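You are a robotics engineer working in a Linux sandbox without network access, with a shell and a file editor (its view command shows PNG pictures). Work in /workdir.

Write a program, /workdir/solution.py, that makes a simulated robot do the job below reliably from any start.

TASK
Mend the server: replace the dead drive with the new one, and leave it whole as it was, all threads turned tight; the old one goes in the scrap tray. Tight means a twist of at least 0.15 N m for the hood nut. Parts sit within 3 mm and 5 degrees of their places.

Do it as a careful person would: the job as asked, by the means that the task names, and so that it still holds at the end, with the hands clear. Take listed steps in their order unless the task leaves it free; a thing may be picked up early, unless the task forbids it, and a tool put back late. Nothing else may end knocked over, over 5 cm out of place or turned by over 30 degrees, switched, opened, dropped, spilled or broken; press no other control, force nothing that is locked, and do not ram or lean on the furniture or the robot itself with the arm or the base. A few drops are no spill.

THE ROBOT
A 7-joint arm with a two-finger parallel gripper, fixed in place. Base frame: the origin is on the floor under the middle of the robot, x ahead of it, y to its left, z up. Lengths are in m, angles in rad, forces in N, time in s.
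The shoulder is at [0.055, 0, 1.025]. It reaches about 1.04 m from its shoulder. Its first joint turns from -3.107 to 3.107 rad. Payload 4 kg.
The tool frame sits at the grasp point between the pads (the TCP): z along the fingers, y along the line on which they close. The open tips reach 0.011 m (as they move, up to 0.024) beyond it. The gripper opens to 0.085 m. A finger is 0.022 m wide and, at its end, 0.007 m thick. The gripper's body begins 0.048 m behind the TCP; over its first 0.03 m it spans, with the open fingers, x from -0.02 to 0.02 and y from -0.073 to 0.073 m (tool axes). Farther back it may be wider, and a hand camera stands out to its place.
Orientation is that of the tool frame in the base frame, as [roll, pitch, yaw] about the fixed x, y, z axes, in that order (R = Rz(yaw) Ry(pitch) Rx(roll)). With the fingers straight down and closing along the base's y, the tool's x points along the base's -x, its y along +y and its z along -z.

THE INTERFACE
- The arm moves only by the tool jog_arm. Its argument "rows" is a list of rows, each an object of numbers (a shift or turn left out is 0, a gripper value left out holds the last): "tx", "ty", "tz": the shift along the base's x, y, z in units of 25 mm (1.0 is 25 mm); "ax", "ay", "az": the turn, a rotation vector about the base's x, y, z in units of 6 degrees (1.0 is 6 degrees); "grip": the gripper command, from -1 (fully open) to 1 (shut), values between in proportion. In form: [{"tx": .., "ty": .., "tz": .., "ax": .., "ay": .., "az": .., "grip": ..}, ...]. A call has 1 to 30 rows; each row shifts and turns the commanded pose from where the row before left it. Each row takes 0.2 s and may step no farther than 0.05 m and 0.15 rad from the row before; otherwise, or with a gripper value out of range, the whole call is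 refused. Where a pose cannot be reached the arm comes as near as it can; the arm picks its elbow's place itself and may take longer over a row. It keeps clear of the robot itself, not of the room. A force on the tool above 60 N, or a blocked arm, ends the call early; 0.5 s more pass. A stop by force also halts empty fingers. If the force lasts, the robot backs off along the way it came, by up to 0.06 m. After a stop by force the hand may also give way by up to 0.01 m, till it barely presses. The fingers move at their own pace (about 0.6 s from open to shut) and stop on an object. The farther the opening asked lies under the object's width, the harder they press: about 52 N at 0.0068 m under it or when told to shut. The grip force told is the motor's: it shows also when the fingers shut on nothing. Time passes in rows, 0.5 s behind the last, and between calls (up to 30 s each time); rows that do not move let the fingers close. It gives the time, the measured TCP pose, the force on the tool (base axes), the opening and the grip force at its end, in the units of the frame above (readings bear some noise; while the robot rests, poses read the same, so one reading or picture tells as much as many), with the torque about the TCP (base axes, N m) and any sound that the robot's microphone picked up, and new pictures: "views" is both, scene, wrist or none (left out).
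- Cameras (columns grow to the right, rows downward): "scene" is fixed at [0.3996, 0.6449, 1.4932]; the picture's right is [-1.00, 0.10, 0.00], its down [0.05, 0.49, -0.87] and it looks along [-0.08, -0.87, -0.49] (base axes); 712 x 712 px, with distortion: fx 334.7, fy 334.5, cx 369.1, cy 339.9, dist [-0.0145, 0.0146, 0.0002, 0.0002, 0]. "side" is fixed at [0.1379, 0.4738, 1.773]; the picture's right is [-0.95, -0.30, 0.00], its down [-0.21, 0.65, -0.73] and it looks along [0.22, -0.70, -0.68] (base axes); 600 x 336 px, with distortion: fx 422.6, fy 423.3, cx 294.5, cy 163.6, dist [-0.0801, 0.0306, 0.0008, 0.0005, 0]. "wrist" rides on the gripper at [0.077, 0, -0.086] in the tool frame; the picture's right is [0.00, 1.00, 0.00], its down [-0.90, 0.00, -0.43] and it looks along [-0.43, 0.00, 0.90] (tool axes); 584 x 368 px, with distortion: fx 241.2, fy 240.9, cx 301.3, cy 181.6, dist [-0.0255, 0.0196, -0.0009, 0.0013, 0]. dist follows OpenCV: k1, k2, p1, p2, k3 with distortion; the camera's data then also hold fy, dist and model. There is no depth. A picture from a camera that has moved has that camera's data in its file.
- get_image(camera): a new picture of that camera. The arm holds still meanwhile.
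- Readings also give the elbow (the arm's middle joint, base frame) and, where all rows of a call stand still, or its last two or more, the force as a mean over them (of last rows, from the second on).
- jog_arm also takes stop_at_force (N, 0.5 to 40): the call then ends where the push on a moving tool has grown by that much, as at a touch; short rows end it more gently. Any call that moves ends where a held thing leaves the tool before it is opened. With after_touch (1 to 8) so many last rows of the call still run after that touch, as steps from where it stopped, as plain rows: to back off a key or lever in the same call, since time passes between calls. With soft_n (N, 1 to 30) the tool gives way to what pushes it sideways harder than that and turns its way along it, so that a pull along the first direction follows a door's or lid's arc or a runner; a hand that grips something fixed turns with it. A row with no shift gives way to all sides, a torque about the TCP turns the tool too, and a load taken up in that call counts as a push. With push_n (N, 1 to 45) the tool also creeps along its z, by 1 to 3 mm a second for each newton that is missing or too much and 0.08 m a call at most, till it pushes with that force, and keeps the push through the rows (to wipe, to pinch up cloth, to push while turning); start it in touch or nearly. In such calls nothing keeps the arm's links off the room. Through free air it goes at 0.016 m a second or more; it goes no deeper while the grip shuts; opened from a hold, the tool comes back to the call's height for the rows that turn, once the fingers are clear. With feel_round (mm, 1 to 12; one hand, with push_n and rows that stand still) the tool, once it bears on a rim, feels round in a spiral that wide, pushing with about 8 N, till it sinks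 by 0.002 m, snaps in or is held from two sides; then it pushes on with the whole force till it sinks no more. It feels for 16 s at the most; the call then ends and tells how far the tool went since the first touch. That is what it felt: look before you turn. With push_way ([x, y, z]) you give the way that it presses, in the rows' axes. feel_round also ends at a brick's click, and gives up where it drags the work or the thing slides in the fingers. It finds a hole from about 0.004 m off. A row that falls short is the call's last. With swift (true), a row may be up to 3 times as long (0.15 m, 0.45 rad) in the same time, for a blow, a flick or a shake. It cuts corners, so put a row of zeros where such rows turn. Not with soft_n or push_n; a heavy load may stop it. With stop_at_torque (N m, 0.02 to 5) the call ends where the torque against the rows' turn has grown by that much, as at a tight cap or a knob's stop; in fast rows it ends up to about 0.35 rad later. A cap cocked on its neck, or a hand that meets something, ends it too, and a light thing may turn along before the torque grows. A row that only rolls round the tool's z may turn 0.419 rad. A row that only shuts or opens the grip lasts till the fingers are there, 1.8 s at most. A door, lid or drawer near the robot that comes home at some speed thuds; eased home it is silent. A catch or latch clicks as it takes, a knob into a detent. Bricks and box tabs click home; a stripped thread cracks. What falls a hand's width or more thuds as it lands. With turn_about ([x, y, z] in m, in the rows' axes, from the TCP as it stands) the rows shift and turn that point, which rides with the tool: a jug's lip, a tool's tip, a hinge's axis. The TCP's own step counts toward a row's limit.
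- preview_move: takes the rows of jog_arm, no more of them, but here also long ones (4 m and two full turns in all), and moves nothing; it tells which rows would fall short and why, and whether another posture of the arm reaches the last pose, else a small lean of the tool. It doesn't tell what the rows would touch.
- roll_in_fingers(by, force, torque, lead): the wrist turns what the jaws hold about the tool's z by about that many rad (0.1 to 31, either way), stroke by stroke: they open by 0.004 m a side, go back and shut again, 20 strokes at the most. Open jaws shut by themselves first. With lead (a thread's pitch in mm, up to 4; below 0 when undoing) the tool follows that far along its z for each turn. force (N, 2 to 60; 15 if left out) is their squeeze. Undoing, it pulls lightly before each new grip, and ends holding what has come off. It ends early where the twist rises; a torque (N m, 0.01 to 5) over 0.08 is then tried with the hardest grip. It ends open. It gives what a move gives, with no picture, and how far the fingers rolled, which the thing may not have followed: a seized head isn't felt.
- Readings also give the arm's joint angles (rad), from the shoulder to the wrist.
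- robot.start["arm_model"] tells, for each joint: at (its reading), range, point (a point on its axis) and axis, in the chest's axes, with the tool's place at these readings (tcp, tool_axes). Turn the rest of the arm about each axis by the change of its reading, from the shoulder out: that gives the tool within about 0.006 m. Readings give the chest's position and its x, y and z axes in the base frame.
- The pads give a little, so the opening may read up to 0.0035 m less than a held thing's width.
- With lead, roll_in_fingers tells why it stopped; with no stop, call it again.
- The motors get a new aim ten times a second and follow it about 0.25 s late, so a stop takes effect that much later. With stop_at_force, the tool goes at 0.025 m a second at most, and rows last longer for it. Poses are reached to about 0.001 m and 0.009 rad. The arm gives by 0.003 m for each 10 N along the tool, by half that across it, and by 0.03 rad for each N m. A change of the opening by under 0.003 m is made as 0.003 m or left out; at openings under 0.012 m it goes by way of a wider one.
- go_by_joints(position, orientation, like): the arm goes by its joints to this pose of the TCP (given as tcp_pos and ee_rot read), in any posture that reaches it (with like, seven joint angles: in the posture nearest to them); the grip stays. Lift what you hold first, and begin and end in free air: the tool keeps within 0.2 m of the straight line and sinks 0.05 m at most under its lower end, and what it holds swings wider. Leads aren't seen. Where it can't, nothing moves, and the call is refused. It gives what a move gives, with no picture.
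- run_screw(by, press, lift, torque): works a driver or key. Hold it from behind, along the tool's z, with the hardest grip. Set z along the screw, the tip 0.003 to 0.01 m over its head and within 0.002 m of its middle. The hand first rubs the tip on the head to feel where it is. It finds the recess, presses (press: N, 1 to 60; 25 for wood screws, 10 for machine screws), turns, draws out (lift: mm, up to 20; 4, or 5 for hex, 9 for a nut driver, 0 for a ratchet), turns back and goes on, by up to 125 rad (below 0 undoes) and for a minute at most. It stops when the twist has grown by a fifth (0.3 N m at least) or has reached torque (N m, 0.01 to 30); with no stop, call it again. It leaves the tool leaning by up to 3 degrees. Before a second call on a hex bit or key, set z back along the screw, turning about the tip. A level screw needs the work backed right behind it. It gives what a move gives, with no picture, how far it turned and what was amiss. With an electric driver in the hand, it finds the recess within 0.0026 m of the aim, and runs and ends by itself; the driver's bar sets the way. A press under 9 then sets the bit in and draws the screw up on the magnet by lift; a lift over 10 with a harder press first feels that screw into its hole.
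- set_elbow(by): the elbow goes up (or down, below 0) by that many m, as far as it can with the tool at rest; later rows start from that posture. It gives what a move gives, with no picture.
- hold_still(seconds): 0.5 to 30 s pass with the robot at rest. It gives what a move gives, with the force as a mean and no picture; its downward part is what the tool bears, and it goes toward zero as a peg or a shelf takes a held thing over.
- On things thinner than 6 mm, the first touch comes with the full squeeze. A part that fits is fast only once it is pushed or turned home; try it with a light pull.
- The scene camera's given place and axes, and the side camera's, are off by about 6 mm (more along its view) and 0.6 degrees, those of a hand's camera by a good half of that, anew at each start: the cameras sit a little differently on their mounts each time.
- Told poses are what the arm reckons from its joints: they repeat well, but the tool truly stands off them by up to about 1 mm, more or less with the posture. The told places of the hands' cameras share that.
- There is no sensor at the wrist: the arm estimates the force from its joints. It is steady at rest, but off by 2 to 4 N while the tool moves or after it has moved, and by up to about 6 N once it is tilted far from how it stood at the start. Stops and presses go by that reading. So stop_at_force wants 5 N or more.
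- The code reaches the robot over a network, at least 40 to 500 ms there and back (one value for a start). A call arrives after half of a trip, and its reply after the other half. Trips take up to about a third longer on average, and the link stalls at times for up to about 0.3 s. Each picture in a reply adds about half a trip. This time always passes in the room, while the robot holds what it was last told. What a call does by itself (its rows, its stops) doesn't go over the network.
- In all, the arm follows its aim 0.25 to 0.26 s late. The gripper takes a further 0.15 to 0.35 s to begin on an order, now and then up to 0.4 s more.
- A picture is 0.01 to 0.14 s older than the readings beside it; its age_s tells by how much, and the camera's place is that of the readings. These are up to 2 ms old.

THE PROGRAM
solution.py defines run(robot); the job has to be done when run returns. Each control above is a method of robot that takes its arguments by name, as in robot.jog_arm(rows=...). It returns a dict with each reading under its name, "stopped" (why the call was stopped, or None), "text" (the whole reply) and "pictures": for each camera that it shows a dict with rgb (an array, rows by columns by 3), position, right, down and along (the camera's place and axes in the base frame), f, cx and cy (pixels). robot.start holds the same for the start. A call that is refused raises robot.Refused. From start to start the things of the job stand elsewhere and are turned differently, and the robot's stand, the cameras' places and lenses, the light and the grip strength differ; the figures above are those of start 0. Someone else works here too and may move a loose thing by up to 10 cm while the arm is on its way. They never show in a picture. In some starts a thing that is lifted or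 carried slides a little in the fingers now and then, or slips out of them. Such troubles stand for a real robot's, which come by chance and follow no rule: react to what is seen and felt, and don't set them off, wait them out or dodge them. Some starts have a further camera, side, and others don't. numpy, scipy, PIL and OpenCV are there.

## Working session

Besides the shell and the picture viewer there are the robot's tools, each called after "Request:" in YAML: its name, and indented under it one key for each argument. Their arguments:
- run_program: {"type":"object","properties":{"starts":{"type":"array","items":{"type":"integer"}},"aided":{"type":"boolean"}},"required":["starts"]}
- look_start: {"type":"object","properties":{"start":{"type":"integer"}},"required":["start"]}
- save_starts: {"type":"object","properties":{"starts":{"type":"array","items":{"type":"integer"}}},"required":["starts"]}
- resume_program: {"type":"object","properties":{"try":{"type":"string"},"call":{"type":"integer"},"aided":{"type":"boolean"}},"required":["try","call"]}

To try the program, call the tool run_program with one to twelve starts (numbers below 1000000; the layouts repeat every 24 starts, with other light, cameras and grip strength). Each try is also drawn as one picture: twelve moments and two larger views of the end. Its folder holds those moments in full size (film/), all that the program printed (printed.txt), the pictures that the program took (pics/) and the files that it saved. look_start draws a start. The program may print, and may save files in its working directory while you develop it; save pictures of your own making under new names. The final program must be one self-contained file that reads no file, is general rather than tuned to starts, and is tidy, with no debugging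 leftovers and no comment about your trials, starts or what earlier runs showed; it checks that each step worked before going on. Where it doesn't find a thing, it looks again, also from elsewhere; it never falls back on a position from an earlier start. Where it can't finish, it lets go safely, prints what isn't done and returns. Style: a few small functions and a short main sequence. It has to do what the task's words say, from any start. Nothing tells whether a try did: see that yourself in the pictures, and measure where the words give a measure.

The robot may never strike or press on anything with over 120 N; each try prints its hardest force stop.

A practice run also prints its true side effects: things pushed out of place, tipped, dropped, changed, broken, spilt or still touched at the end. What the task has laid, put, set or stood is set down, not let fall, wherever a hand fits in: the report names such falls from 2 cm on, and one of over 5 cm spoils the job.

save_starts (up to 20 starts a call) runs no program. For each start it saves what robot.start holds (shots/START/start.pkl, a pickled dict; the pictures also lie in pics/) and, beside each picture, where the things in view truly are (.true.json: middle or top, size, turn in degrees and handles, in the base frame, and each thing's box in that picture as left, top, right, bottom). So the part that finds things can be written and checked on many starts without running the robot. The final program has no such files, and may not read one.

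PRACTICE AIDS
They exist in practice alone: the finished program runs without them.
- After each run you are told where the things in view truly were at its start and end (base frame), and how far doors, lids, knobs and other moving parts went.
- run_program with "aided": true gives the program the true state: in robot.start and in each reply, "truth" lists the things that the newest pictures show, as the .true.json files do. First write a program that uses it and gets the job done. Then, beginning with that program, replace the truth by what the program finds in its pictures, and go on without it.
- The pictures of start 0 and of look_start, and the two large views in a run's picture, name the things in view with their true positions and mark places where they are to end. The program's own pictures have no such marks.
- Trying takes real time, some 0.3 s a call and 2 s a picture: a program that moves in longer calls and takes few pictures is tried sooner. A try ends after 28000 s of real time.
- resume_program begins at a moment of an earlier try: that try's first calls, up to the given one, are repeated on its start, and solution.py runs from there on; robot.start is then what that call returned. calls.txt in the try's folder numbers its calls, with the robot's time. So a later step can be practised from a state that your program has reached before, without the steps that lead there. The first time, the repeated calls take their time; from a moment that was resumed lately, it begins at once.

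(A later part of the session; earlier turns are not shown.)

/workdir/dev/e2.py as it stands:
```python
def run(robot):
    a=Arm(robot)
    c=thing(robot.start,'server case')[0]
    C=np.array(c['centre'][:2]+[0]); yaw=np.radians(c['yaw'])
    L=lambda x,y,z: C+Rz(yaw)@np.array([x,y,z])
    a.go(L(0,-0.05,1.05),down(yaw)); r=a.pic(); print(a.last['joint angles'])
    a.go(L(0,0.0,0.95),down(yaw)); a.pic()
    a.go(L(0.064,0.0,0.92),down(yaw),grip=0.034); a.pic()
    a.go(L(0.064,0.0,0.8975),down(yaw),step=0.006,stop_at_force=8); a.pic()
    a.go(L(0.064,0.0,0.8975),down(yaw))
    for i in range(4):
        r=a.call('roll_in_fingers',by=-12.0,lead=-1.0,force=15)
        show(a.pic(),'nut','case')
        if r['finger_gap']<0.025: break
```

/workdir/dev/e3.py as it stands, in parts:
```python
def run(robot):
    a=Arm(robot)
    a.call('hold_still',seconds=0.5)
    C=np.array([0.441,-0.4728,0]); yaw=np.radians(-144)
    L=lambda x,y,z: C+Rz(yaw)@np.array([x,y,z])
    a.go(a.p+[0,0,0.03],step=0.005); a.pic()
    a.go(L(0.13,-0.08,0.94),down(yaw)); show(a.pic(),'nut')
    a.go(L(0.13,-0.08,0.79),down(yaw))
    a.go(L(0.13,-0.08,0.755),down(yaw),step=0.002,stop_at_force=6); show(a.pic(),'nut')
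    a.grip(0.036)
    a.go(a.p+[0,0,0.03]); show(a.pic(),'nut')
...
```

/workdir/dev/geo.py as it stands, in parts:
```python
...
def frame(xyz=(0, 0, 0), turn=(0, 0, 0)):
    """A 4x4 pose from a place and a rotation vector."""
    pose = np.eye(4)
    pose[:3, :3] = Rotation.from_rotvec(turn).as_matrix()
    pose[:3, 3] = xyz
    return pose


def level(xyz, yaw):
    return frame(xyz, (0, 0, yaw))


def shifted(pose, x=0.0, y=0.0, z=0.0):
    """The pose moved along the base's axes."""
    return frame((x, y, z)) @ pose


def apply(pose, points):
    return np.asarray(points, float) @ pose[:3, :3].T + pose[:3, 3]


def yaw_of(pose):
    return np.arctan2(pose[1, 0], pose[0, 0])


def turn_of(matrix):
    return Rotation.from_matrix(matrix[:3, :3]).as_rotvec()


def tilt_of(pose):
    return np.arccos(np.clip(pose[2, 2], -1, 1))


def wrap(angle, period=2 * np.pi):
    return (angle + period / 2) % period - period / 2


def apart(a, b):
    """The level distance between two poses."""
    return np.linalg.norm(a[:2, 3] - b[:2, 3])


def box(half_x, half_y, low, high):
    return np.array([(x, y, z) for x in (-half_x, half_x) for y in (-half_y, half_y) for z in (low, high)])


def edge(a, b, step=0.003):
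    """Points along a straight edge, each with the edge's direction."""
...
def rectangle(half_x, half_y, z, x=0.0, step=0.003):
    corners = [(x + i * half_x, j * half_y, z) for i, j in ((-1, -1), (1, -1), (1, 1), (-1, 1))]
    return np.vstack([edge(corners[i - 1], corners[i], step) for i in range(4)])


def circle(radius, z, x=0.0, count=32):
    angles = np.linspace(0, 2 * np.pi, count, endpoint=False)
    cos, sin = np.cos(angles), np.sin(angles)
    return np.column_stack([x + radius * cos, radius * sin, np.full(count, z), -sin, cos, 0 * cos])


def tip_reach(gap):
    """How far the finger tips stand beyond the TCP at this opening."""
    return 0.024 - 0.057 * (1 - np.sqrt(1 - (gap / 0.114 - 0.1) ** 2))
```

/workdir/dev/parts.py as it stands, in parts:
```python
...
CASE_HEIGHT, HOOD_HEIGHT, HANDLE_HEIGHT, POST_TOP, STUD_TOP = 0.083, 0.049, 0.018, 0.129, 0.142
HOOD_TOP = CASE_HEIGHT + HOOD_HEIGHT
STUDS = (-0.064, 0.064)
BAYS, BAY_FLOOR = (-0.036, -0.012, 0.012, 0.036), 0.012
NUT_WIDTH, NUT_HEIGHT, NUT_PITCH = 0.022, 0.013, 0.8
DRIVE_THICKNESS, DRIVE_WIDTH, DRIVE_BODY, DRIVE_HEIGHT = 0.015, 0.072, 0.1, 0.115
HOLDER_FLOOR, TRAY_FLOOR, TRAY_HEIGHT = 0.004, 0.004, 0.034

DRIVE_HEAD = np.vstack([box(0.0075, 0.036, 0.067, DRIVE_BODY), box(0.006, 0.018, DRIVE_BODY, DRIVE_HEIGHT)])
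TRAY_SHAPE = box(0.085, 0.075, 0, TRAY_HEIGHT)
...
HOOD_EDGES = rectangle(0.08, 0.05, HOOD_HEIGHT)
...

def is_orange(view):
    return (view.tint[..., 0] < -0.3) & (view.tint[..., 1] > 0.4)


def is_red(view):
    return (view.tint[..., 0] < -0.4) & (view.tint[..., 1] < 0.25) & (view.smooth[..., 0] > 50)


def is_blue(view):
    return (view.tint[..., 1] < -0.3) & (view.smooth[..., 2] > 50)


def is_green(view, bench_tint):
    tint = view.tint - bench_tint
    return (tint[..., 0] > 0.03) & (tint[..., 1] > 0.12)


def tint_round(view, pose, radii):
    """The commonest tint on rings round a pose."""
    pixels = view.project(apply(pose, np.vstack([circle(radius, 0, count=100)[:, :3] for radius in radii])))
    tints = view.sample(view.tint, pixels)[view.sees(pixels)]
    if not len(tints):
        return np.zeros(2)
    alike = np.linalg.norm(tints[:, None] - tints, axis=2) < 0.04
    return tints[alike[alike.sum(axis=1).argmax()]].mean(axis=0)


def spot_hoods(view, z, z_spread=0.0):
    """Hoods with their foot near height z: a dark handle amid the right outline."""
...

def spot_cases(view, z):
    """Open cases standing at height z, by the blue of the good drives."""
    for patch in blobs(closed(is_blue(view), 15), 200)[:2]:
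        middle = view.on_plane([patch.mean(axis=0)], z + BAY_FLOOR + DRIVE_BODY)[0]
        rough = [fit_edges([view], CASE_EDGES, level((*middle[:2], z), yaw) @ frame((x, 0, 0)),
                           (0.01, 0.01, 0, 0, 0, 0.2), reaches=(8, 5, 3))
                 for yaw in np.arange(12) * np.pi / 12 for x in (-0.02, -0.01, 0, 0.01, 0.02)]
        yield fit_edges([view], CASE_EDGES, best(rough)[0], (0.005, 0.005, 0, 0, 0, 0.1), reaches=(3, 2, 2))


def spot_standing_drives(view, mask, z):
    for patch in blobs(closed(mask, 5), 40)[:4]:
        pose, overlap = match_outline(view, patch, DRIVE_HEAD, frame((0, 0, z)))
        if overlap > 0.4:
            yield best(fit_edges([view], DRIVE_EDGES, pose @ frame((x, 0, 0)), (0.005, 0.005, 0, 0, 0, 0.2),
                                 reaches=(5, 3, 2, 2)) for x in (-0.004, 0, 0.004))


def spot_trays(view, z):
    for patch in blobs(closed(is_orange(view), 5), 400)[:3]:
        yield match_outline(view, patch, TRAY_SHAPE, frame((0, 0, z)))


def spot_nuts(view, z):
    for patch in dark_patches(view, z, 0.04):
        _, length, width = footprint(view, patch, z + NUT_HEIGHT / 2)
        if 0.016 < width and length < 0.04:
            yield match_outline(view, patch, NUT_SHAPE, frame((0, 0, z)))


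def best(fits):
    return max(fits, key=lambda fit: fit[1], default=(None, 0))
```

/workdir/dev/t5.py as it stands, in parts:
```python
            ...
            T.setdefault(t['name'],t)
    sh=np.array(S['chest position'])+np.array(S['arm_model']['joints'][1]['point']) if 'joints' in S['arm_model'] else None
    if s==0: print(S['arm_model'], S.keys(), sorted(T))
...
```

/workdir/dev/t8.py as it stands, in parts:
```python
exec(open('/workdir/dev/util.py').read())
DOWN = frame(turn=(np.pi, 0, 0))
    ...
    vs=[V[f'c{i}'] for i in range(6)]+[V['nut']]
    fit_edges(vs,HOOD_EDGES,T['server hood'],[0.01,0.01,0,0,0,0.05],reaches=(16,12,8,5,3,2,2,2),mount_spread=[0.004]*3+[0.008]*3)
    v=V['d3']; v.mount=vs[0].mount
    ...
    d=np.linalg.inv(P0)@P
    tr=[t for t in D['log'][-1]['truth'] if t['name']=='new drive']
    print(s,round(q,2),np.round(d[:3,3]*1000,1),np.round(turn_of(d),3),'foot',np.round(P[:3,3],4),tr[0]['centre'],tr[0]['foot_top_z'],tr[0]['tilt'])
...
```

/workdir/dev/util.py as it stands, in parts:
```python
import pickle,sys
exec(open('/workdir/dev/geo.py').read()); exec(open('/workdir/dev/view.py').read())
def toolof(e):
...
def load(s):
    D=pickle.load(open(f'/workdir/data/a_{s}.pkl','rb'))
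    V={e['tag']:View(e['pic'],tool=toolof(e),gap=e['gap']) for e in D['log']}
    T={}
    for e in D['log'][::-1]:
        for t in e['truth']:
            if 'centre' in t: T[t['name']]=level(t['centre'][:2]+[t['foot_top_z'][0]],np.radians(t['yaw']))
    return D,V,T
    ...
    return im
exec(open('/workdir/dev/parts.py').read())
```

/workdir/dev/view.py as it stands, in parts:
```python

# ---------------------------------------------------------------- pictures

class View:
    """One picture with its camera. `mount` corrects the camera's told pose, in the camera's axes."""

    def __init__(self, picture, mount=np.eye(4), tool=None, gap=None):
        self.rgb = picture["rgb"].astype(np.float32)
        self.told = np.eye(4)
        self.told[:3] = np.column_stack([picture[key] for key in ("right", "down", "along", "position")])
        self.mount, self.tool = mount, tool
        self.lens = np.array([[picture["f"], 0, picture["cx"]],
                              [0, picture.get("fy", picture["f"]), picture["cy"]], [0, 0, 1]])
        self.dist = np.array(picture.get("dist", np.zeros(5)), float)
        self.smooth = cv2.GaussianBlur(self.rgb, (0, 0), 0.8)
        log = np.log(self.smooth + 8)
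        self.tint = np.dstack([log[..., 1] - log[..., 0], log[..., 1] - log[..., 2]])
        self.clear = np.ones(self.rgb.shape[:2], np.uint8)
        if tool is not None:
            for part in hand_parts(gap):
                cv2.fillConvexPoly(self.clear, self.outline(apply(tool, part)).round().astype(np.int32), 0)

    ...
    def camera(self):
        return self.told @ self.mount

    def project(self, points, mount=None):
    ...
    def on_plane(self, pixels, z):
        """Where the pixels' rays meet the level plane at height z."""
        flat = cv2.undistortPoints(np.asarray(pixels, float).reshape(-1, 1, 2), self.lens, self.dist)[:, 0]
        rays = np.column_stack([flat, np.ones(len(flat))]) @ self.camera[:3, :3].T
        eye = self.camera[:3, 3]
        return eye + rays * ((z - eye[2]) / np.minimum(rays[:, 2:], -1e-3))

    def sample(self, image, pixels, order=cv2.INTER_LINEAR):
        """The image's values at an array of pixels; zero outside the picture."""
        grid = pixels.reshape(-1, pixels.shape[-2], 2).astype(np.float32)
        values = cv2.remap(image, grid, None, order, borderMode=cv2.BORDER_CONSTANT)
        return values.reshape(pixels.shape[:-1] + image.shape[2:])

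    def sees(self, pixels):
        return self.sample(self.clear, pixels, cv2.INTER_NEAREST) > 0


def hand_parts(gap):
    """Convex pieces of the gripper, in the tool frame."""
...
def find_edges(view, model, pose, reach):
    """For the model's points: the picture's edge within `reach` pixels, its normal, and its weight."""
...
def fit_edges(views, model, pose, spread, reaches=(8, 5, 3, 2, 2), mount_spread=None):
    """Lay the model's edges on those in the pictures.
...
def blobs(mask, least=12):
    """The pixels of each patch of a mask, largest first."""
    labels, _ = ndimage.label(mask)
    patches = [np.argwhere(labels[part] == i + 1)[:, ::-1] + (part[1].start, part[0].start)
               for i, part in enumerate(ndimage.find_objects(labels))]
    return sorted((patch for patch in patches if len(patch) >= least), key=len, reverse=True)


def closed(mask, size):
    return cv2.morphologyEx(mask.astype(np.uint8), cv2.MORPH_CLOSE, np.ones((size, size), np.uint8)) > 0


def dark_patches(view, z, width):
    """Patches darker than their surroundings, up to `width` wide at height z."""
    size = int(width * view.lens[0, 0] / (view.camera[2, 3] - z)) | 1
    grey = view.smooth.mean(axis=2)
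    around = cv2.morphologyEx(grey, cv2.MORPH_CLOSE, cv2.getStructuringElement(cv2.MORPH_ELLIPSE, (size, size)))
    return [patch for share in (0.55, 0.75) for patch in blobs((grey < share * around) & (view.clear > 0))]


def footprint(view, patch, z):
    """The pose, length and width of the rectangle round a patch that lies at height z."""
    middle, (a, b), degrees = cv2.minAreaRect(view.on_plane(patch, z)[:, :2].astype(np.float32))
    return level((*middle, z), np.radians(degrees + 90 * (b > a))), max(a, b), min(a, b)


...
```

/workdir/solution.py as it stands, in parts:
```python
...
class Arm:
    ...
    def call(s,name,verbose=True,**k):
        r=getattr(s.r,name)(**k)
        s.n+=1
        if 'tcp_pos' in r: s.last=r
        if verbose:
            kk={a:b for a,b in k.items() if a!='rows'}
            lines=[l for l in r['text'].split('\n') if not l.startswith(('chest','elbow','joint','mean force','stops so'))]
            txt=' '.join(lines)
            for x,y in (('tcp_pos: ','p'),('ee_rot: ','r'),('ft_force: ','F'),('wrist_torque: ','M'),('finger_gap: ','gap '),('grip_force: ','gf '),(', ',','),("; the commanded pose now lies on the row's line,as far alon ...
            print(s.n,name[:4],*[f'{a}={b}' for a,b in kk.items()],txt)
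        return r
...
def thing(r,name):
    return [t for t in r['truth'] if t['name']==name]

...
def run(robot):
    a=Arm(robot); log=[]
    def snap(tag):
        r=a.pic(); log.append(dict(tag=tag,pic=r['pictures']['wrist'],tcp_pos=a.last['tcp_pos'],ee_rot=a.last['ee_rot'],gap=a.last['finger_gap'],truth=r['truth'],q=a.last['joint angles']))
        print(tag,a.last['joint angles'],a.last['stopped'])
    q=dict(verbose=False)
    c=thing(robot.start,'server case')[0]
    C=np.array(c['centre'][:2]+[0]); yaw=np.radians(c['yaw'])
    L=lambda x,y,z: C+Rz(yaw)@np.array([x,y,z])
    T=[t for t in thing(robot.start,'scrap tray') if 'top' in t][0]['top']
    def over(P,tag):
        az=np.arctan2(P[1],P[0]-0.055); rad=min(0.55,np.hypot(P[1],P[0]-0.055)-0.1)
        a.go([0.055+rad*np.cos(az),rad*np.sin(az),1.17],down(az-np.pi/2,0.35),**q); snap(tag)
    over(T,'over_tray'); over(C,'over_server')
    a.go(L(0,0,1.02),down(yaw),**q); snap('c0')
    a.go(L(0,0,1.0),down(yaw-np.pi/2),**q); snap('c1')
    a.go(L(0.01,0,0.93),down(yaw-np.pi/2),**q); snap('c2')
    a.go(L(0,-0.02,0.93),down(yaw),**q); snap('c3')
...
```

View /workdir/pics/a.jpg

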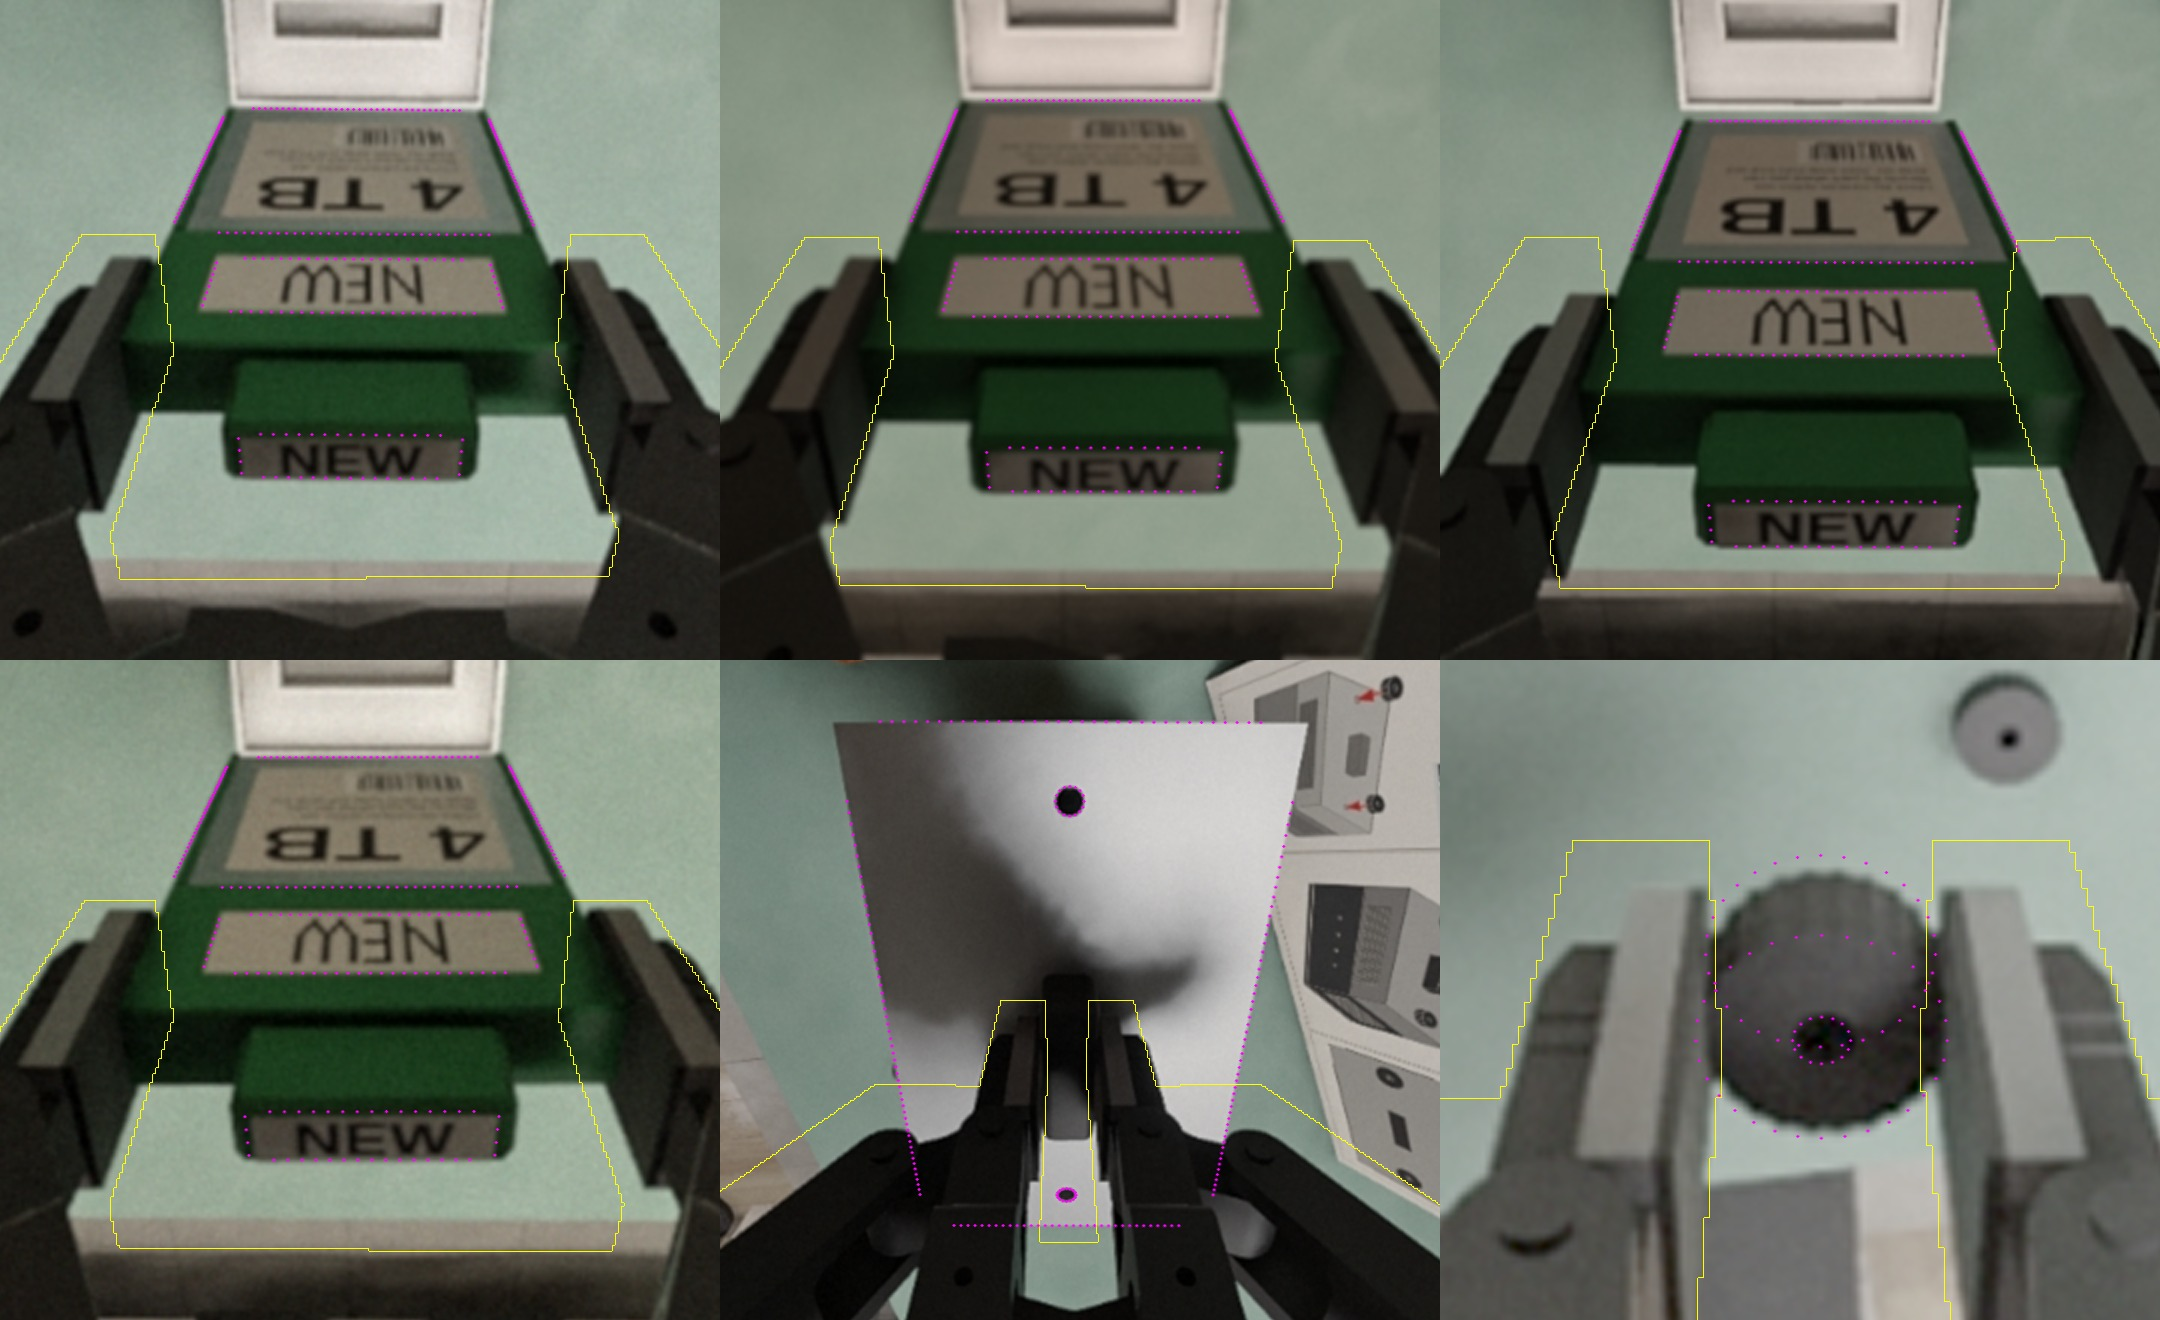

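```bash
cd /workdir && cat > dev/t9.py <<'E'
exec(open('/workdir/dev/util.py').read())
x=-0.0075
G={'foot':(edge((x,-.036,0),(x,.036,0),0.002),(0,0,1)),
'plate top':(edge((x,-.033,.067),(x,.033,.067),0.002),(0,0,1)),
'lab lo':(edge((x,-.025,.076),(x,.025,.076),0.002),(0,0,1)),
'lab hi':(edge((x,-.025,.092),(x,.025,.092),0.002),(0,0,1)),
'big hi':(edge((x,-.025,.062),(x,.025,.062),0.002),(0,0,1)),
'side+':(edge((x,.036,0.0),(x,.036,.07),0.002),(0,1,0)),
'side-':(edge((x,-.036,0.0),(x,-.036,.07),0.002),(0,-1,0)),
'lab+':(edge((x,.025,.076),(x,.025,.092),0.002),(0,1,0)),
'lab-':(edge((x,-.025,.076),(x,-.025,.092),0.002),(0,-1,0)),
'tab near':(edge((-.0042,-.0155,.115),(-.0042,.0155,.115),0.002),(-1,0,0)),
'tab far':(edge((.0042,-.0155,.115),(.0042,.0155,.115),0.002),(1,0,0)),
'tab+':(edge((-.0042,.0155,.115),(.0042,.0155,.115),0.001),(0,1,0)),
'tab-':(edge((-.0042,-.0155,.115),(.0042,-.0155,.115),0.001),(0,-1,0)),
'shoulder far':(np.vstack([edge((.0075,s*.019,.1),(.0075,s*.03,.1),0.002) for s in(-1,1)]),(1,0,0)),
}
R={k:[] for k in G}
for s in (4,6,8,11,13,17,19,21):
    D,V,T=load(s)
    vs=[V[f'c{i}'] for i in range(6)]+[V['nut']]
    fit_edges(vs,HOOD_EDGES,T['server hood'],[0.01,0.01,0,0,0,0.05],reaches=(16,12,8,5,3,2,2,2),mount_spread=[0.004]*3+[0.008]*3)
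    for v in V.values(): v.mount=vs[0].mount
    v=V['d3']; P0=T['new drive']
    H=np.linalg.inv(V['d2'].tool)@P0; print(s,np.round(P0[:3,3],4),np.round(H[:3,3]*1000,1),D['log'][-1]['gap']); H[1,3]=0
    P=v.tool@H
    for k,(E,d) in G.items():
        t,n,w,vis=find_edges(v,E,P,4)
        p=v.project(apply(P,E[:,:3])); p2=v.project(apply(P,E[:,:3]+0.001*np.array(d)))
        r=((t-p)*n).sum(1)/((p2-p)*n).sum(1)
        R[k].append(np.median(r[w>0.3]) if (w>0.3).any() else np.nan)
for k in R: print(f'{k:12}',np.round(R[k],1),round(np.nanmean(R[k]),2))
E
python3 dev/t9.py
```

```text
4 [-0.05  -0.55   0.744] [-0.2  0.1 93.4] 0.0719
6 [ 0.194 -0.658  0.744] [ 0.4 -0.6 93.4] 0.072
8 [ 0.    -0.5    0.744] [ 0.   0.4 92. ] 0.0718
11 [-0.046 -0.554  0.744] [ 0.5  0.4 92.9] 0.072
13 [-0.15  -0.55   0.744] [-0.2 -0.2 93.1] 0.072
17 [ 0.    -0.5    0.744] [ 0.7  0.6 93.5] 0.0721
19 [ 0.    -0.5    0.744] [ 0.1  0.3 93.2] 0.0721
21 [ 0.353 -0.636  0.744] [-0.4  0.6 92.7] 0.0719
foot         [ 2.7  1.1 -1.7  0.5  3.9 -1.2 -1.4  0.9] 0.61
plate top    [-0.2 -0.4 -1.  -1.1 -0.1  0.1  0.7 -0.8] -0.35
lab lo       [-0.7 -1.  -1.4 -1.3 -0.7 -0.3  0.3 -0.9] -0.75
lab hi       [-0.2 -0.3 -0.8 -0.8 -0.   0.1  0.4 -0.6] -0.27
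big hi       [-0.8 -0.6 -1.4 -1.5 -0.3 -0.2 -2.1 -1.2] -1.02
side+        [-0.2 -0.9 -0.3 -1.1 -0.9 -0.3 -0.8 -0.5] -0.61
side-        [-1.3 -0.5 -0.7  0.  -0.5 -1.  -1.5 -0.3] -0.72
lab+         [ 0.8  0.2  0.6 -0.3 -0.   0.5  0.4  0.1] 0.29
lab-         [-0.5  0.3  nan  0.6  0.3 -0.1 -1.   0.1] -0.04
tab near     [ 0.1  0.1  0.3  0.6 -0.2 -0.5 -0.5  0. ] -0.0
tab far      [-0.6 -0.6 -0.9 -1.1 -0.2  0.   0.  -0.6] -0.5
tab+         [ 0.2 -0.3  0.1  1.1 -0.6  0.1  0.3 -0.5] 0.04
tab-         [ 1.2 -0.5  1.1 -0.1 -0.2 -0.7  0.9 -0.5] 0.15
shoulder far [-1.  -1.  -1.4 -1.7 -0.9 -0.6 -0.2 -1.2] -1.01
```

```bash
cd /workdir && python3 - <<'E'
import re
v=open('dev/view.py').read()
v=v.replace('''    def __init__(self, picture, mount=np.eye(4), tool=None, gap=None):''','''    def __init__(self, picture, mount=np.eye(4), tool=None, gap=None, held=()):''')
v=v.replace('''            for part in hand_parts(gap):''','''            for part in hand_parts(gap) + list(held):''')
open('dev/view.py','w').write(v)
p=open('dev/parts.py').read()
a=p.index('DRIVE_HEAD ='); b=p.index('def is_orange')
p=p[:a]+'''HOOD_SHAPE = box(0.081, 0.051, 0, HOOD_HEIGHT)
SERVER_SHAPE = box(0.08, 0.05, 0, HOOD_TOP)
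DRIVE_SHAPE = box(0.008, 0.037, 0, DRIVE_HEIGHT)
DRIVE_HEAD = np.vstack([box(0.0075, 0.036, 0.067, DRIVE_BODY), box(0.006, 0.018, DRIVE_BODY, DRIVE_HEIGHT)])
TRAY_SHAPE = box(0.085, 0.075, 0, TRAY_HEIGHT)
NUT_SHAPE = np.vstack([circle(0.0106, z)[:, :3] for z in (0, NUT_HEIGHT)])

HOOD_EDGES = rectangle(0.08, 0.05, HOOD_HEIGHT)
SERVER_EDGES = rectangle(0.08, 0.05, HOOD_TOP)
CASE_EDGES = np.vstack([rectangle(0.0041, 0.0155, BAY_FLOOR + DRIVE_HEIGHT, x, 0.002) for x in BAYS]
                       + [circle(0.0057, POST_TOP, x, 24) for x in STUDS]
                       + [rectangle(0.0765, 0.0465, CASE_HEIGHT, step=0.005)])
TAB_EDGES = rectangle(0.0041, 0.0155, DRIVE_HEIGHT, step=0.0012)
DRIVE_EDGES = np.vstack([TAB_EDGES] + [edge((-0.007, y, DRIVE_BODY), (0.007, y, DRIVE_BODY), 0.0012)
                                       for y in (-0.0357, 0.0357)])


def face_edges(eye):
    """The outline and label edges on that face of a drive which is turned to `eye`, a point in its frame."""
    x = np.copysign(DRIVE_THICKNESS / 2, eye[0])
    across = [edge((x, -y, z), (x, y, z), 0.002)
              for y, z in ((0.035, 0.0005), (0.033, 0.067), (0.025, 0.0755), (0.025, 0.092))]
    along = [edge((x, side * y, low), (x, side * y, high), 0.002)
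             for side in (-1, 1) for y, low, high in ((0.0355, 0, 0.07), (0.025, 0.0755, 0.092))]
    return np.vstack(across + along)


def nut_edges(eye):
    """The outline of a nut as seen from `eye`, a point in its frame."""
    foot, top = circle(0.0104, 0.0004, count=48), circle(0.0104, NUT_HEIGHT - 0.0004, count=48)
    wall_seen = foot[:, :2] @ eye[:2] > 0.0104 ** 2
    return np.vstack([foot[wall_seen], top[~wall_seen]])


def eye_in(view, pose):
    return apply(np.linalg.inv(pose), view.camera[:3, 3])


'''+p[b:]
a=p.index('def spot_cases'); b=p.index('def spot_standing')
p=p[:a]+'''def spot_cases(view, z):
    """Open cases that stand at height z, by the blue of the good drives."""
    for patch in blobs(closed(is_blue(view), 5), 60)[:3]:
        bar = footprint(view, patch, z + BAY_FLOOR + DRIVE_BODY)[0]
        guesses = [level((*bar[:2, 3], z), yaw_of(bar) + turn) @ frame((x, 0, 0))
                   for turn in (0, np.pi / 2) for x in np.arange(-0.048, 0.05, 0.006)]
        rough, _ = best(fit_edges([view], CASE_EDGES, guess, (0.01, 0.01, 0, 0, 0, 0.2), reaches=(8, 5, 3, 2))
                        for guess in guesses)
        yield fit_edges([view], CASE_EDGES, rough, (0.005, 0.005, 0, 0, 0, 0.1), reaches=(3, 2, 2))


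'''+p[b:]
p=p.replace('''def tint_round(''','''def is_bench(view, bench_tint):
    return np.linalg.norm(cv2.blur(view.tint, (3, 3)) - bench_tint, axis=2) < 0.08


def tint_round(''')
a=p.index('def spot_nuts'); b=p.index('def best')
p=p[:a]+'''def spot_nuts(view, z):
    for patch in dark_patches(view, z, 0.04):
        middle, length, width = footprint(view, patch, z + NUT_HEIGHT / 2)
        if 0.016 < width and length < 0.045:
            guess = frame((*middle[:2, 3], z))
            yield fit_edges([view], nut_edges(eye_in(view, guess)), guess, (0.005, 0.005, 0, 0, 0, 0))


'''+p[b:]
open('dev/parts.py','w').write(p)
E
cat > dev/arm.py <<'E'


# ---------------------------------------------------------------- the arm

OPEN, HALF_OPEN = 0.085, 0.036
DOWN = frame(turn=(np.pi, 0, 0))


class Setback(Exception):
    """A step went wrong; it may be tried again."""


def hand(xyz, heading=0.0, lean=0.0):
    """A tool pose: fingers down, the camera toward `heading`, the fingers leaning that way by `lean`."""
    return level(xyz, heading) @ frame(turn=(0, -lean, 0)) @ DOWN


def backed(tool, by):
    return tool @ frame((0, 0, -by))


def step_between(a, b):
    """The shift and the turn, in the base's axes, from one pose to another."""
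    return np.concatenate([b[:3, 3] - a[:3, 3], turn_of(b[:3, :3] @ a[:3, :3].T)])


class Arm:
    """Moves in whole poses, and keeps track of what the fingers hold."""

    def __init__(self, robot):
        self.robot, self.reading = robot, robot.start
        model = robot.start["arm_model"]
        joints = np.array(model["point"])
        self.shoulder = np.array([*joints[0, :2], joints[1, 2]]) + robot.start["chest position"]
        self.span = np.linalg.norm(np.diff(joints[[1, 3, 5]], axis=0), axis=1).sum() - 0.014
        self.wrist = np.linalg.norm(model["tcp"] - joints[5])
        self.eye = apply(np.linalg.inv(self.tool), robot.start["pictures"]["wrist"]["position"])
        self.mount = np.eye(4)
        self.load = self.load_shape = self.load_width = None

    @property
    def tool(self):
        return frame(self.reading["tcp_pos"], Rotation.from_euler("xyz", self.reading["ee_rot"]).as_rotvec())

    @property
    def gap(self):
        return self.reading["finger_gap"]

    def do(self, control, **arguments):
        self.reading = getattr(self.robot, control)(**arguments)
        if self.load is not None and self.gap < self.load_width - 0.005:
            self.load = None
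            raise Setback("the part slipped out of the fingers")
        return self.reading

    def look(self, past_load=True):
        held = [apply(self.load, self.load_shape)] if past_load and self.load is not None else []
        picture = self.robot.get_image(camera="wrist")["pictures"]["wrist"]
        return View(picture, self.mount, self.tool, self.gap, held)

    def reaches(self, tool):
        return np.linalg.norm(backed(tool, self.wrist)[:3, 3] - self.shoulder) <= self.span

    def bearing(self, pose):
        x, y = pose[:2, 3] - self.shoulder[:2]
        return np.arctan2(y, x)

    def polar(self, tool, spin_near=0.0):
        """A tool pose as seen from the shoulder: bearing, radius, height, two tilts and the wrist's spin."""
        bearing = self.bearing(tool)
        turned = level((0, 0, 0), -bearing) @ tool @ DOWN
        tilt = np.cross((0, 0, 1), turned[:3, 2]) / np.sinc(tilt_of(turned) / np.pi)
        spin = spin_near + wrap(yaw_of(frame(turn=-tilt) @ turned) - spin_near)
        return np.array([bearing, np.linalg.norm(tool[:2, 3] - self.shoulder[:2]), tool[2, 3], *tilt[:2], spin])

    def unpolar(self, values):
        bearing, radius, z, tilt_x, tilt_y, spin = values
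        tilted = level((*self.shoulder[:2], z), bearing) @ frame((radius, 0, 0), (tilt_x, tilt_y, 0))
        return tilted @ frame(turn=(0, 0, spin)) @ DOWN

    def spin(self, tool):
        return abs(self.polar(tool)[5])

    def in_reach(self, values, change):
        """The pose of these polar values, changed bit by bit till the arm reaches it."""
        for count in range(100):
            tool = self.unpolar(values + count * np.array(change))
            if self.reaches(tool):
                return tool
        raise Setback("a place is out of reach")

    def leaned(self, tool):
        return self.in_reach(self.polar(tool), (0, -0.0005, 0, 0, -0.01, 0))

    def jog(self, steps, **options):
        """Run the steps, a row each. Gives why they were stopped, if they were."""
        units = np.repeat([0.025, np.radians(6)], 3)
        rows = [dict(zip(("tx", "ty", "tz", "ax", "ay", "az"), (step / units).tolist())) for step in steps]
        for first in range(0, len(rows), 30):
            if self.do("jog_arm", rows=rows[first:first + 30], **options)["stopped"]:
                return self.reading["stopped"]
        return None

    def move(self, target, pace=0.005, **options):
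        step = step_between(self.tool, target)
        count = int(max(np.linalg.norm(step[:3]) / pace, np.linalg.norm(step[3:]) / 0.06)) + 1
        return self.jog([step / count] * count, **options)

    def glide(self, target, pace=0.005, force=12):
        """Go straight to the target, feeling for anything in the way."""
        for _ in range(2):
            if not self.move(target, pace, stop_at_force=force):
                return
        raise Setback("something is in the way")

    def touch(self, depth, force=6, pace=0.002):
        """Go down by `depth` at most. Tells whether something was met."""
        return bool(self.move(shifted(self.tool, z=-depth), pace, stop_at_force=force))

    def settle(self, target):
        for _ in range(5):
            miss = step_between(self.tool, target)
            if np.linalg.norm(miss[:3]) < 0.00035 and np.linalg.norm(miss[3:]) < 0.003:
                return
            self.move(target)

    def travel(self, target, height):
        """Go up to `height`, round the shoulder, and down to the target."""
        start, end = self.polar(self.tool, self.reading["joint angles"][6]), self.polar(target)
        floor = np.array([-np.inf, -np.inf, height, -np.inf, -np.inf, -np.inf])
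        corners = [start, np.maximum(start, floor), np.maximum(end, floor)]
        pace, poses = (0.028 if self.load is None else 0.016), [self.tool]
        for a, b in zip(corners, corners[1:]):
            change = np.abs(b - a)
            length = np.linalg.norm([change[0] * max(a[1], b[1]), change[1], change[2]])
            angle = change[0] + change[3] + change[4] + change[5]
            count = int(np.ceil(max(length, angle / 3.2) / pace))
            for share in np.arange(1, count + 1) / max(count, 1):
                poses.append(self.in_reach(a + (b - a) * share ** 2 * (3 - 2 * share), (0, -0.002, 0, 0, 0, 0)))
        if self.jog([step_between(a, b) for a, b in zip(poses, poses[1:])]):
            raise Setback("the arm was stopped on its way")
        if end[2] < height:
            self.glide(target)

    def open(self, gap):
        self.load = None
        if abs(self.gap - gap) > 0.003:
            self.do("jog_arm", rows=[{"grip": 1 - 2 * gap / OPEN}])

    def grasp(self, pose, shape, width):
        """Shut the fingers on the part at `pose`."""
        self.do("jog_arm", rows=[{"grip": 1.0}])
        self.do("hold_still", seconds=0.5)
        if abs(self.gap - width) > 0.004:
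            raise Setback("the fingers missed the part")
        self.load, self.load_shape, self.load_width = np.linalg.inv(self.tool) @ pose, shape, width

    def placing(self, pose):
        """The tool pose that puts the held part at `pose`."""
        return pose @ np.linalg.inv(self.load)

    def depth(self):
        """How far the fingers, or what they hold, reach below the TCP."""
        if self.load is None:
            return 0.024
        return max(0.024, self.tool[2, 3] - apply(self.tool @ self.load, self.load_shape)[:, 2].min())
E
cat > dev/job.py <<'E'


# ---------------------------------------------------------------- the bench

HEADROOM = 0.16  # above the bench, over all that is worked on
FLAT = (0.004, 0.004, 0, 0, 0, 0.05)
IN_FINGERS = (0.004, 0.001, 0.004, 0.01, 0.08, 0.01)


class BenchMap:
    """Where the bench top is bare."""

    CELL = 0.005

    def __init__(self, views, z, tint):
        x, y = np.mgrid[-1:1:self.CELL, -1:1:self.CELL]
        self.points, self.tint = np.dstack([x, y, np.full(x.shape, z)]), tint
        self.bare = np.any([np.logical_and(*self.seen(view)) for view in views], axis=0)

    def seen(self, view):
        pixels = view.project(self.points)
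        return view.sees(pixels), view.sample(is_bench(view, self.tint).astype(np.uint8), pixels) > 0

    def under(self, pose, half_x, half_y):
        return (np.abs(apply(np.linalg.inv(pose), self.points)[..., :2]) < (half_x, half_y)).all(axis=2)

    def check(self, view, pose):
        """Strike out what a new picture shows to be taken round a pose."""
        visible, bare = self.seen(view)
        self.bare &= bare | ~visible | ~self.under(pose, 0.05, 0.05)

    def room(self, places):
        """How far each place lies from the nearest thing or edge; below zero within one."""
        bare = ndimage.median_filter(self.bare, 3)
        distance = ndimage.distance_transform_edt(bare) - ndimage.distance_transform_edt(~bare)
        cells = (np.moveaxis(np.asarray(places)[..., :2], -1, 0) + 1) / self.CELL
        return ndimage.map_coordinates(distance, cells, order=1, mode="nearest") * self.CELL

    def spots(self, pose, outline, margin):
        """Poses on the bench, turned like `pose`, whose outline has room; the nearest first."""
        places = self.points[self.bare][::3]
        room = self.room(places[:, None] + outline @ pose[:3, :3].T).min(axis=1)
        cost = np.linalg.norm(places[:, :2] - pose[:2, 3], axis=1) + 10 * np.maximum(margin - room, 0)
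        return (level(places[i], yaw_of(pose)) for i in np.argsort(cost) if room[i] > margin / 2)


def outline(half_x, half_y):
    return np.array([(x, y, 0) for x in np.linspace(-half_x, half_x, 9) for y in np.linspace(-half_y, half_y, 7)])


def turned_like(pose, other):
    """The pose of a part that looks alike both ways round, taken the way nearer to `other`."""
    return pose if np.cos(yaw_of(pose) - yaw_of(other)) > 0 else pose @ frame(turn=(0, 0, np.pi))


class Job:
    """The robot at the bench, with what it knows of the things there."""

    def __init__(self, robot):
        self.arm = Arm(robot)
        self.bench = 0.75
        self.tint = self.map = self.server = self.home = self.hood = self.bay = None
        self.drive = None
        self.nuts = []

    # ---- looking

    def go(self, target):
        self.arm.travel(target, self.bench + HEADROOM + self.arm.depth())

    def look_from(self, tool):
        if self.arm.load is None:
            self.arm.open(OPEN)
        self.go(self.arm.leaned(tool))
        return self.arm.look()

    def overview(self, bearing, radius=0.5):
        return self.arm.unpolar((bearing, radius, self.bench + 0.43, 0, -0.35, 0))

    def overviews(self):
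        return [self.overview(self.arm.bearing(self.server) + turn) for turn in (0, 0.55, -0.55)]

    def above(self, pose):
        """The tool pose that has the camera straight over a thing."""
        place = (*pose[:2, 3], self.bench + 0.3 + self.arm.depth())
        return hand(place, self.arm.bearing(pose), 0.35) @ frame(-self.arm.eye)

    def find(self, name, spot, near=None, least=0.7):
        """Look for a thing where it was, then all over the bench, and prove it from straight above."""
        for tool in ([] if near is None else [self.above(near)]) + self.overviews():
            fits = sorted(spot(self.look_from(tool)), key=lambda fit: -fit[1])
            for rough, share in fits[:3]:
                if share > least and apart(self.above(rough), tool) < 0.03:
                    return rough
                if share > 0.3 and apart(rough, self.server) < 0.7:
                    pose, share = best(spot(self.look_from(self.above(rough))))
                    if share > least:
                        return pose
        raise Setback(f"the {name} is not to be seen")

    def find_server(self):
        hood = self.find("server", lambda view: spot_hoods(view, self.bench + CASE_HEIGHT), self.server)
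        self.server = turned_like(shifted(hood, z=-CASE_HEIGHT), self.server)

    def find_case(self):
        case = self.find("open case", lambda view: spot_cases(view, self.bench), self.server, 0.6)
        self.server = turned_like(case, self.server)

    def map_bench(self):
        self.map = BenchMap([self.look_from(tool) for tool in self.overviews()], self.bench, self.tint)
        self.map.bare &= ~self.map.under(self.server, 0.08, 0.05)

    def line_up(self, pose, edges, grip, back):
        """Bring the hand to `back` short of its grip on a part, by what the camera shows. Gives the part's pose."""
        self.go(backed(pose @ grip, back))
        for _ in range(3):
            seen, share = fit_edges([self.arm.look()], edges, pose, FLAT)
            if share < 0.45:
                raise Setback("a part is no longer where it was seen")
            change, pose = apart(seen, pose), seen
            self.arm.settle(backed(pose @ grip, back))
            if change < 0.0015:
                break
        return pose

    def check_load(self, edges):
        """See how the held part lies in the fingers now."""
        view = self.arm.look(past_load=False)
        pose = view.tool @ self.arm.load
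        in_tool = np.hstack([apply(self.arm.load, edges[:, :3]), edges[:, 3:] @ self.arm.load[:3, :3].T])
        moved, share = best(fit_edges([view], in_tool, view.tool @ frame((0, 0, z), (0, tilt, 0)), IN_FINGERS)
                            for z in (0, 0.005) for tilt in (0, -0.08, 0.08))
        if share > 0.5:
            self.arm.load = np.linalg.inv(view.tool) @ moved @ self.arm.load
        return share > 0.5

    # ---- handling

    def handier(self, pose, grips):
        return min(grips, key=lambda grip: self.arm.spin(pose @ grip))

    def roomiest(self, pose, grips):
        """The grip that keeps fingers, knuckles and camera farthest from other things."""
        hand_points = [(0.09, 0, -0.08), (0, -0.05, -0.04), (0, 0.05, -0.04), (0, -0.03, 0), (0, 0.03, 0)]
        grips = [grip for grip in grips if self.arm.spin(pose @ grip) < 2.2]
        room = np.minimum(self.map.room([apply(pose @ grip, hand_points) for grip in grips]), 0.04).sum(axis=1)
        return grips[np.argmax(room - [0.003 * self.arm.spin(pose @ grip) for grip in grips])]

    def take(self, pose, edges, grip, back, shape, width):
        """Line up over a part, go down round it and grasp it. Gives the pose that it had."""
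        pose = self.line_up(pose, edges, grip, back)
        self.arm.glide(pose @ grip, 0.003, 8)
        self.arm.settle(pose @ grip)
        self.arm.grasp(pose, shape, width)
        return pose

    def lift(self, by, force=15):
        self.arm.glide(shifted(self.arm.tool, z=by), 0.003, force)

    def let_go(self, gap):
        """Open the fingers and draw them back. Gives the pose in which the part was left."""
        pose = self.arm.tool @ self.arm.load
        self.arm.open(gap)
        self.arm.move(backed(self.arm.tool, 0.04), 0.008)
        return pose

    def lower(self, pose, over=0.012):
        """Lower the held part from `over` a pose till it bears on something. Gives how high it stopped."""
        self.arm.settle(self.arm.placing(shifted(pose, z=over)))
        for _ in range(2):
            met = self.arm.touch(over + 0.008)
            over = (self.arm.tool @ self.arm.load)[2, 3] - pose[2, 3]
            if not met:
                raise Setback("nothing was felt under the part")
            if over < 0.002:
                break
        return over

    def seat(self, pose, over, slack):
        """Put the held part home; where it lands on an edge, try a little to each side."""
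        offsets = [(0, 0)] + [(r * np.cos(a), r * np.sin(a)) for r in (0.0012, 0.0024) for a in np.arange(6) * np.pi / 3]
        for x, y in offsets:
            high = self.lower(pose @ frame((x, y, 0)), over)
            if high < slack:
                return
            over = high + 0.004
            self.arm.move(shifted(self.arm.tool, z=0.004))
        raise Setback("the part doesn't go home")

    def park(self, near, half_size, margin, gap):
        """Set the held part down on bare bench, close to the pose `near`. Gives where it stands."""
        for _ in range(4):
            spot = self.free_spot(near, half_size, margin)
            self.go(self.arm.placing(shifted(spot, z=HEADROOM)))
            self.map.check(self.arm.look(), spot)
            if self.map.room(apply(spot, outline(*half_size))).min() > margin / 2:
                break
        self.go(self.arm.placing(shifted(spot, z=0.015)))
        if self.lower(spot) > 0.008:
            raise Setback("the place for the part is taken")
        pose = self.let_go(gap)
        self.map.bare &= ~self.map.under(pose, *half_size)
        return level((*pose[:2, 3], self.bench), yaw_of(pose))

    def free_spot(self, near, half_size, margin):
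        for spot in self.map.spots(near, outline(*half_size), margin):
            if 0.3 < self.arm.polar(spot @ DOWN)[1] < 0.64:
                return spot
        raise Setback("there is no room on the bench")

    # ---- getting to know the place

    def bearings(self):
        """Where to look first: toward the orange tray in the fixed cameras' pictures, then round the hand."""
        start = self.arm.bearing(self.arm.tool)
        for name, picture in self.arm.robot.start["pictures"].items():
            view = View(picture)
            for patch in blobs(is_orange(view), 100)[:2] if name != "wrist" else []:
                place = frame(view.on_plane([patch.mean(axis=0)], self.bench)[0])
                if apart(place, frame(self.arm.shoulder)) < 1 and abs(self.arm.bearing(place) - start) < 1.8:
                    yield self.arm.bearing(place)
        yield from np.clip(start + np.array([0, -0.6, 0.6, -1.2, 1.2]), -2.8, 2.8)

    def spot_server(self, view):
        """A hood at any height that stands out from a coloured ground, as its likeness on the leaflet doesn't."""
        fits = [fit for z in np.arange(0.62, 0.95, 0.025) for fit in spot_hoods(view, z, 0.03) if fit[1] > 0.7]
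        return best((hood, share) for hood, share in fits if np.linalg.norm(
            tint_round(view, hood, (0.12, 0.15, 0.2)) - tint_round(view, shifted(hood, z=HOOD_HEIGHT), (0.035,))) > 0.08)

    def survey(self):
        for bearing in self.bearings():
            hood, _ = self.spot_server(self.look_from(self.overview(bearing, 0.45)))
            if hood is None:
                continue
            view = self.look_from(self.overview(self.arm.bearing(hood)))
            hood, _ = self.spot_server(view)
            if hood is not None:
                facing = level((0, 0, 0), self.arm.bearing(hood) - np.pi / 2)
                self.server = turned_like(shifted(hood, z=-CASE_HEIGHT), facing)
                self.bench, self.tint = self.server[2, 3], tint_round(view, self.server, (0.15, 0.2, 0.25, 0.3))
                return
        raise Setback("the server is not to be seen")

    def feel_bench(self):
        """Take the bench's height with the finger tips."""
        self.map_bench()
        spot = self.free_spot(self.server, (0.04, 0.04), 0.04)
        grip = self.roomiest(spot, [hand((0, 0, 0.05), heading) for heading in np.arange(12) * np.pi / 6])
        self.arm.open(HALF_OPEN)
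        self.go(spot @ grip)
        heights = []
        while len(heights) < 2 or abs(heights[-1] - heights[-2]) > 0.001:
            if len(heights) > 5 or not self.arm.touch(0.06, pace=0.001 if heights else 0.003):
                raise Setback("the bench was not felt")
            heights.append(self.arm.tool[2, 3] - tip_reach(self.arm.gap))
            self.arm.move(shifted(self.arm.tool, z=0.008))
        self.bench = self.server[2, 3] = heights[-1]

    def calibrate(self):
        """Find how the hand's camera truly sits, from pictures of the hood all round."""
        self.find_server()
        stands = [(0, 0, 0.13, 0), (-0.01, 0, 0.06, 0), (-0.05, -0.02, 0.06, 1), (0, -0.02, 0.13, 1),
                  (0.05, -0.02, 0.06, 1), (0.01, 0, 0.06, 2), (0, 0, 0.13, 2)]
        views = [self.look_from(self.server @ hand((x, y, HOOD_TOP + z), quarter * np.pi / 2))
                 for x, y, z, quarter in stands]
        server, share = fit_edges(views, SERVER_EDGES, self.server, (0.01, 0.01, 0, 0, 0, 0.05),
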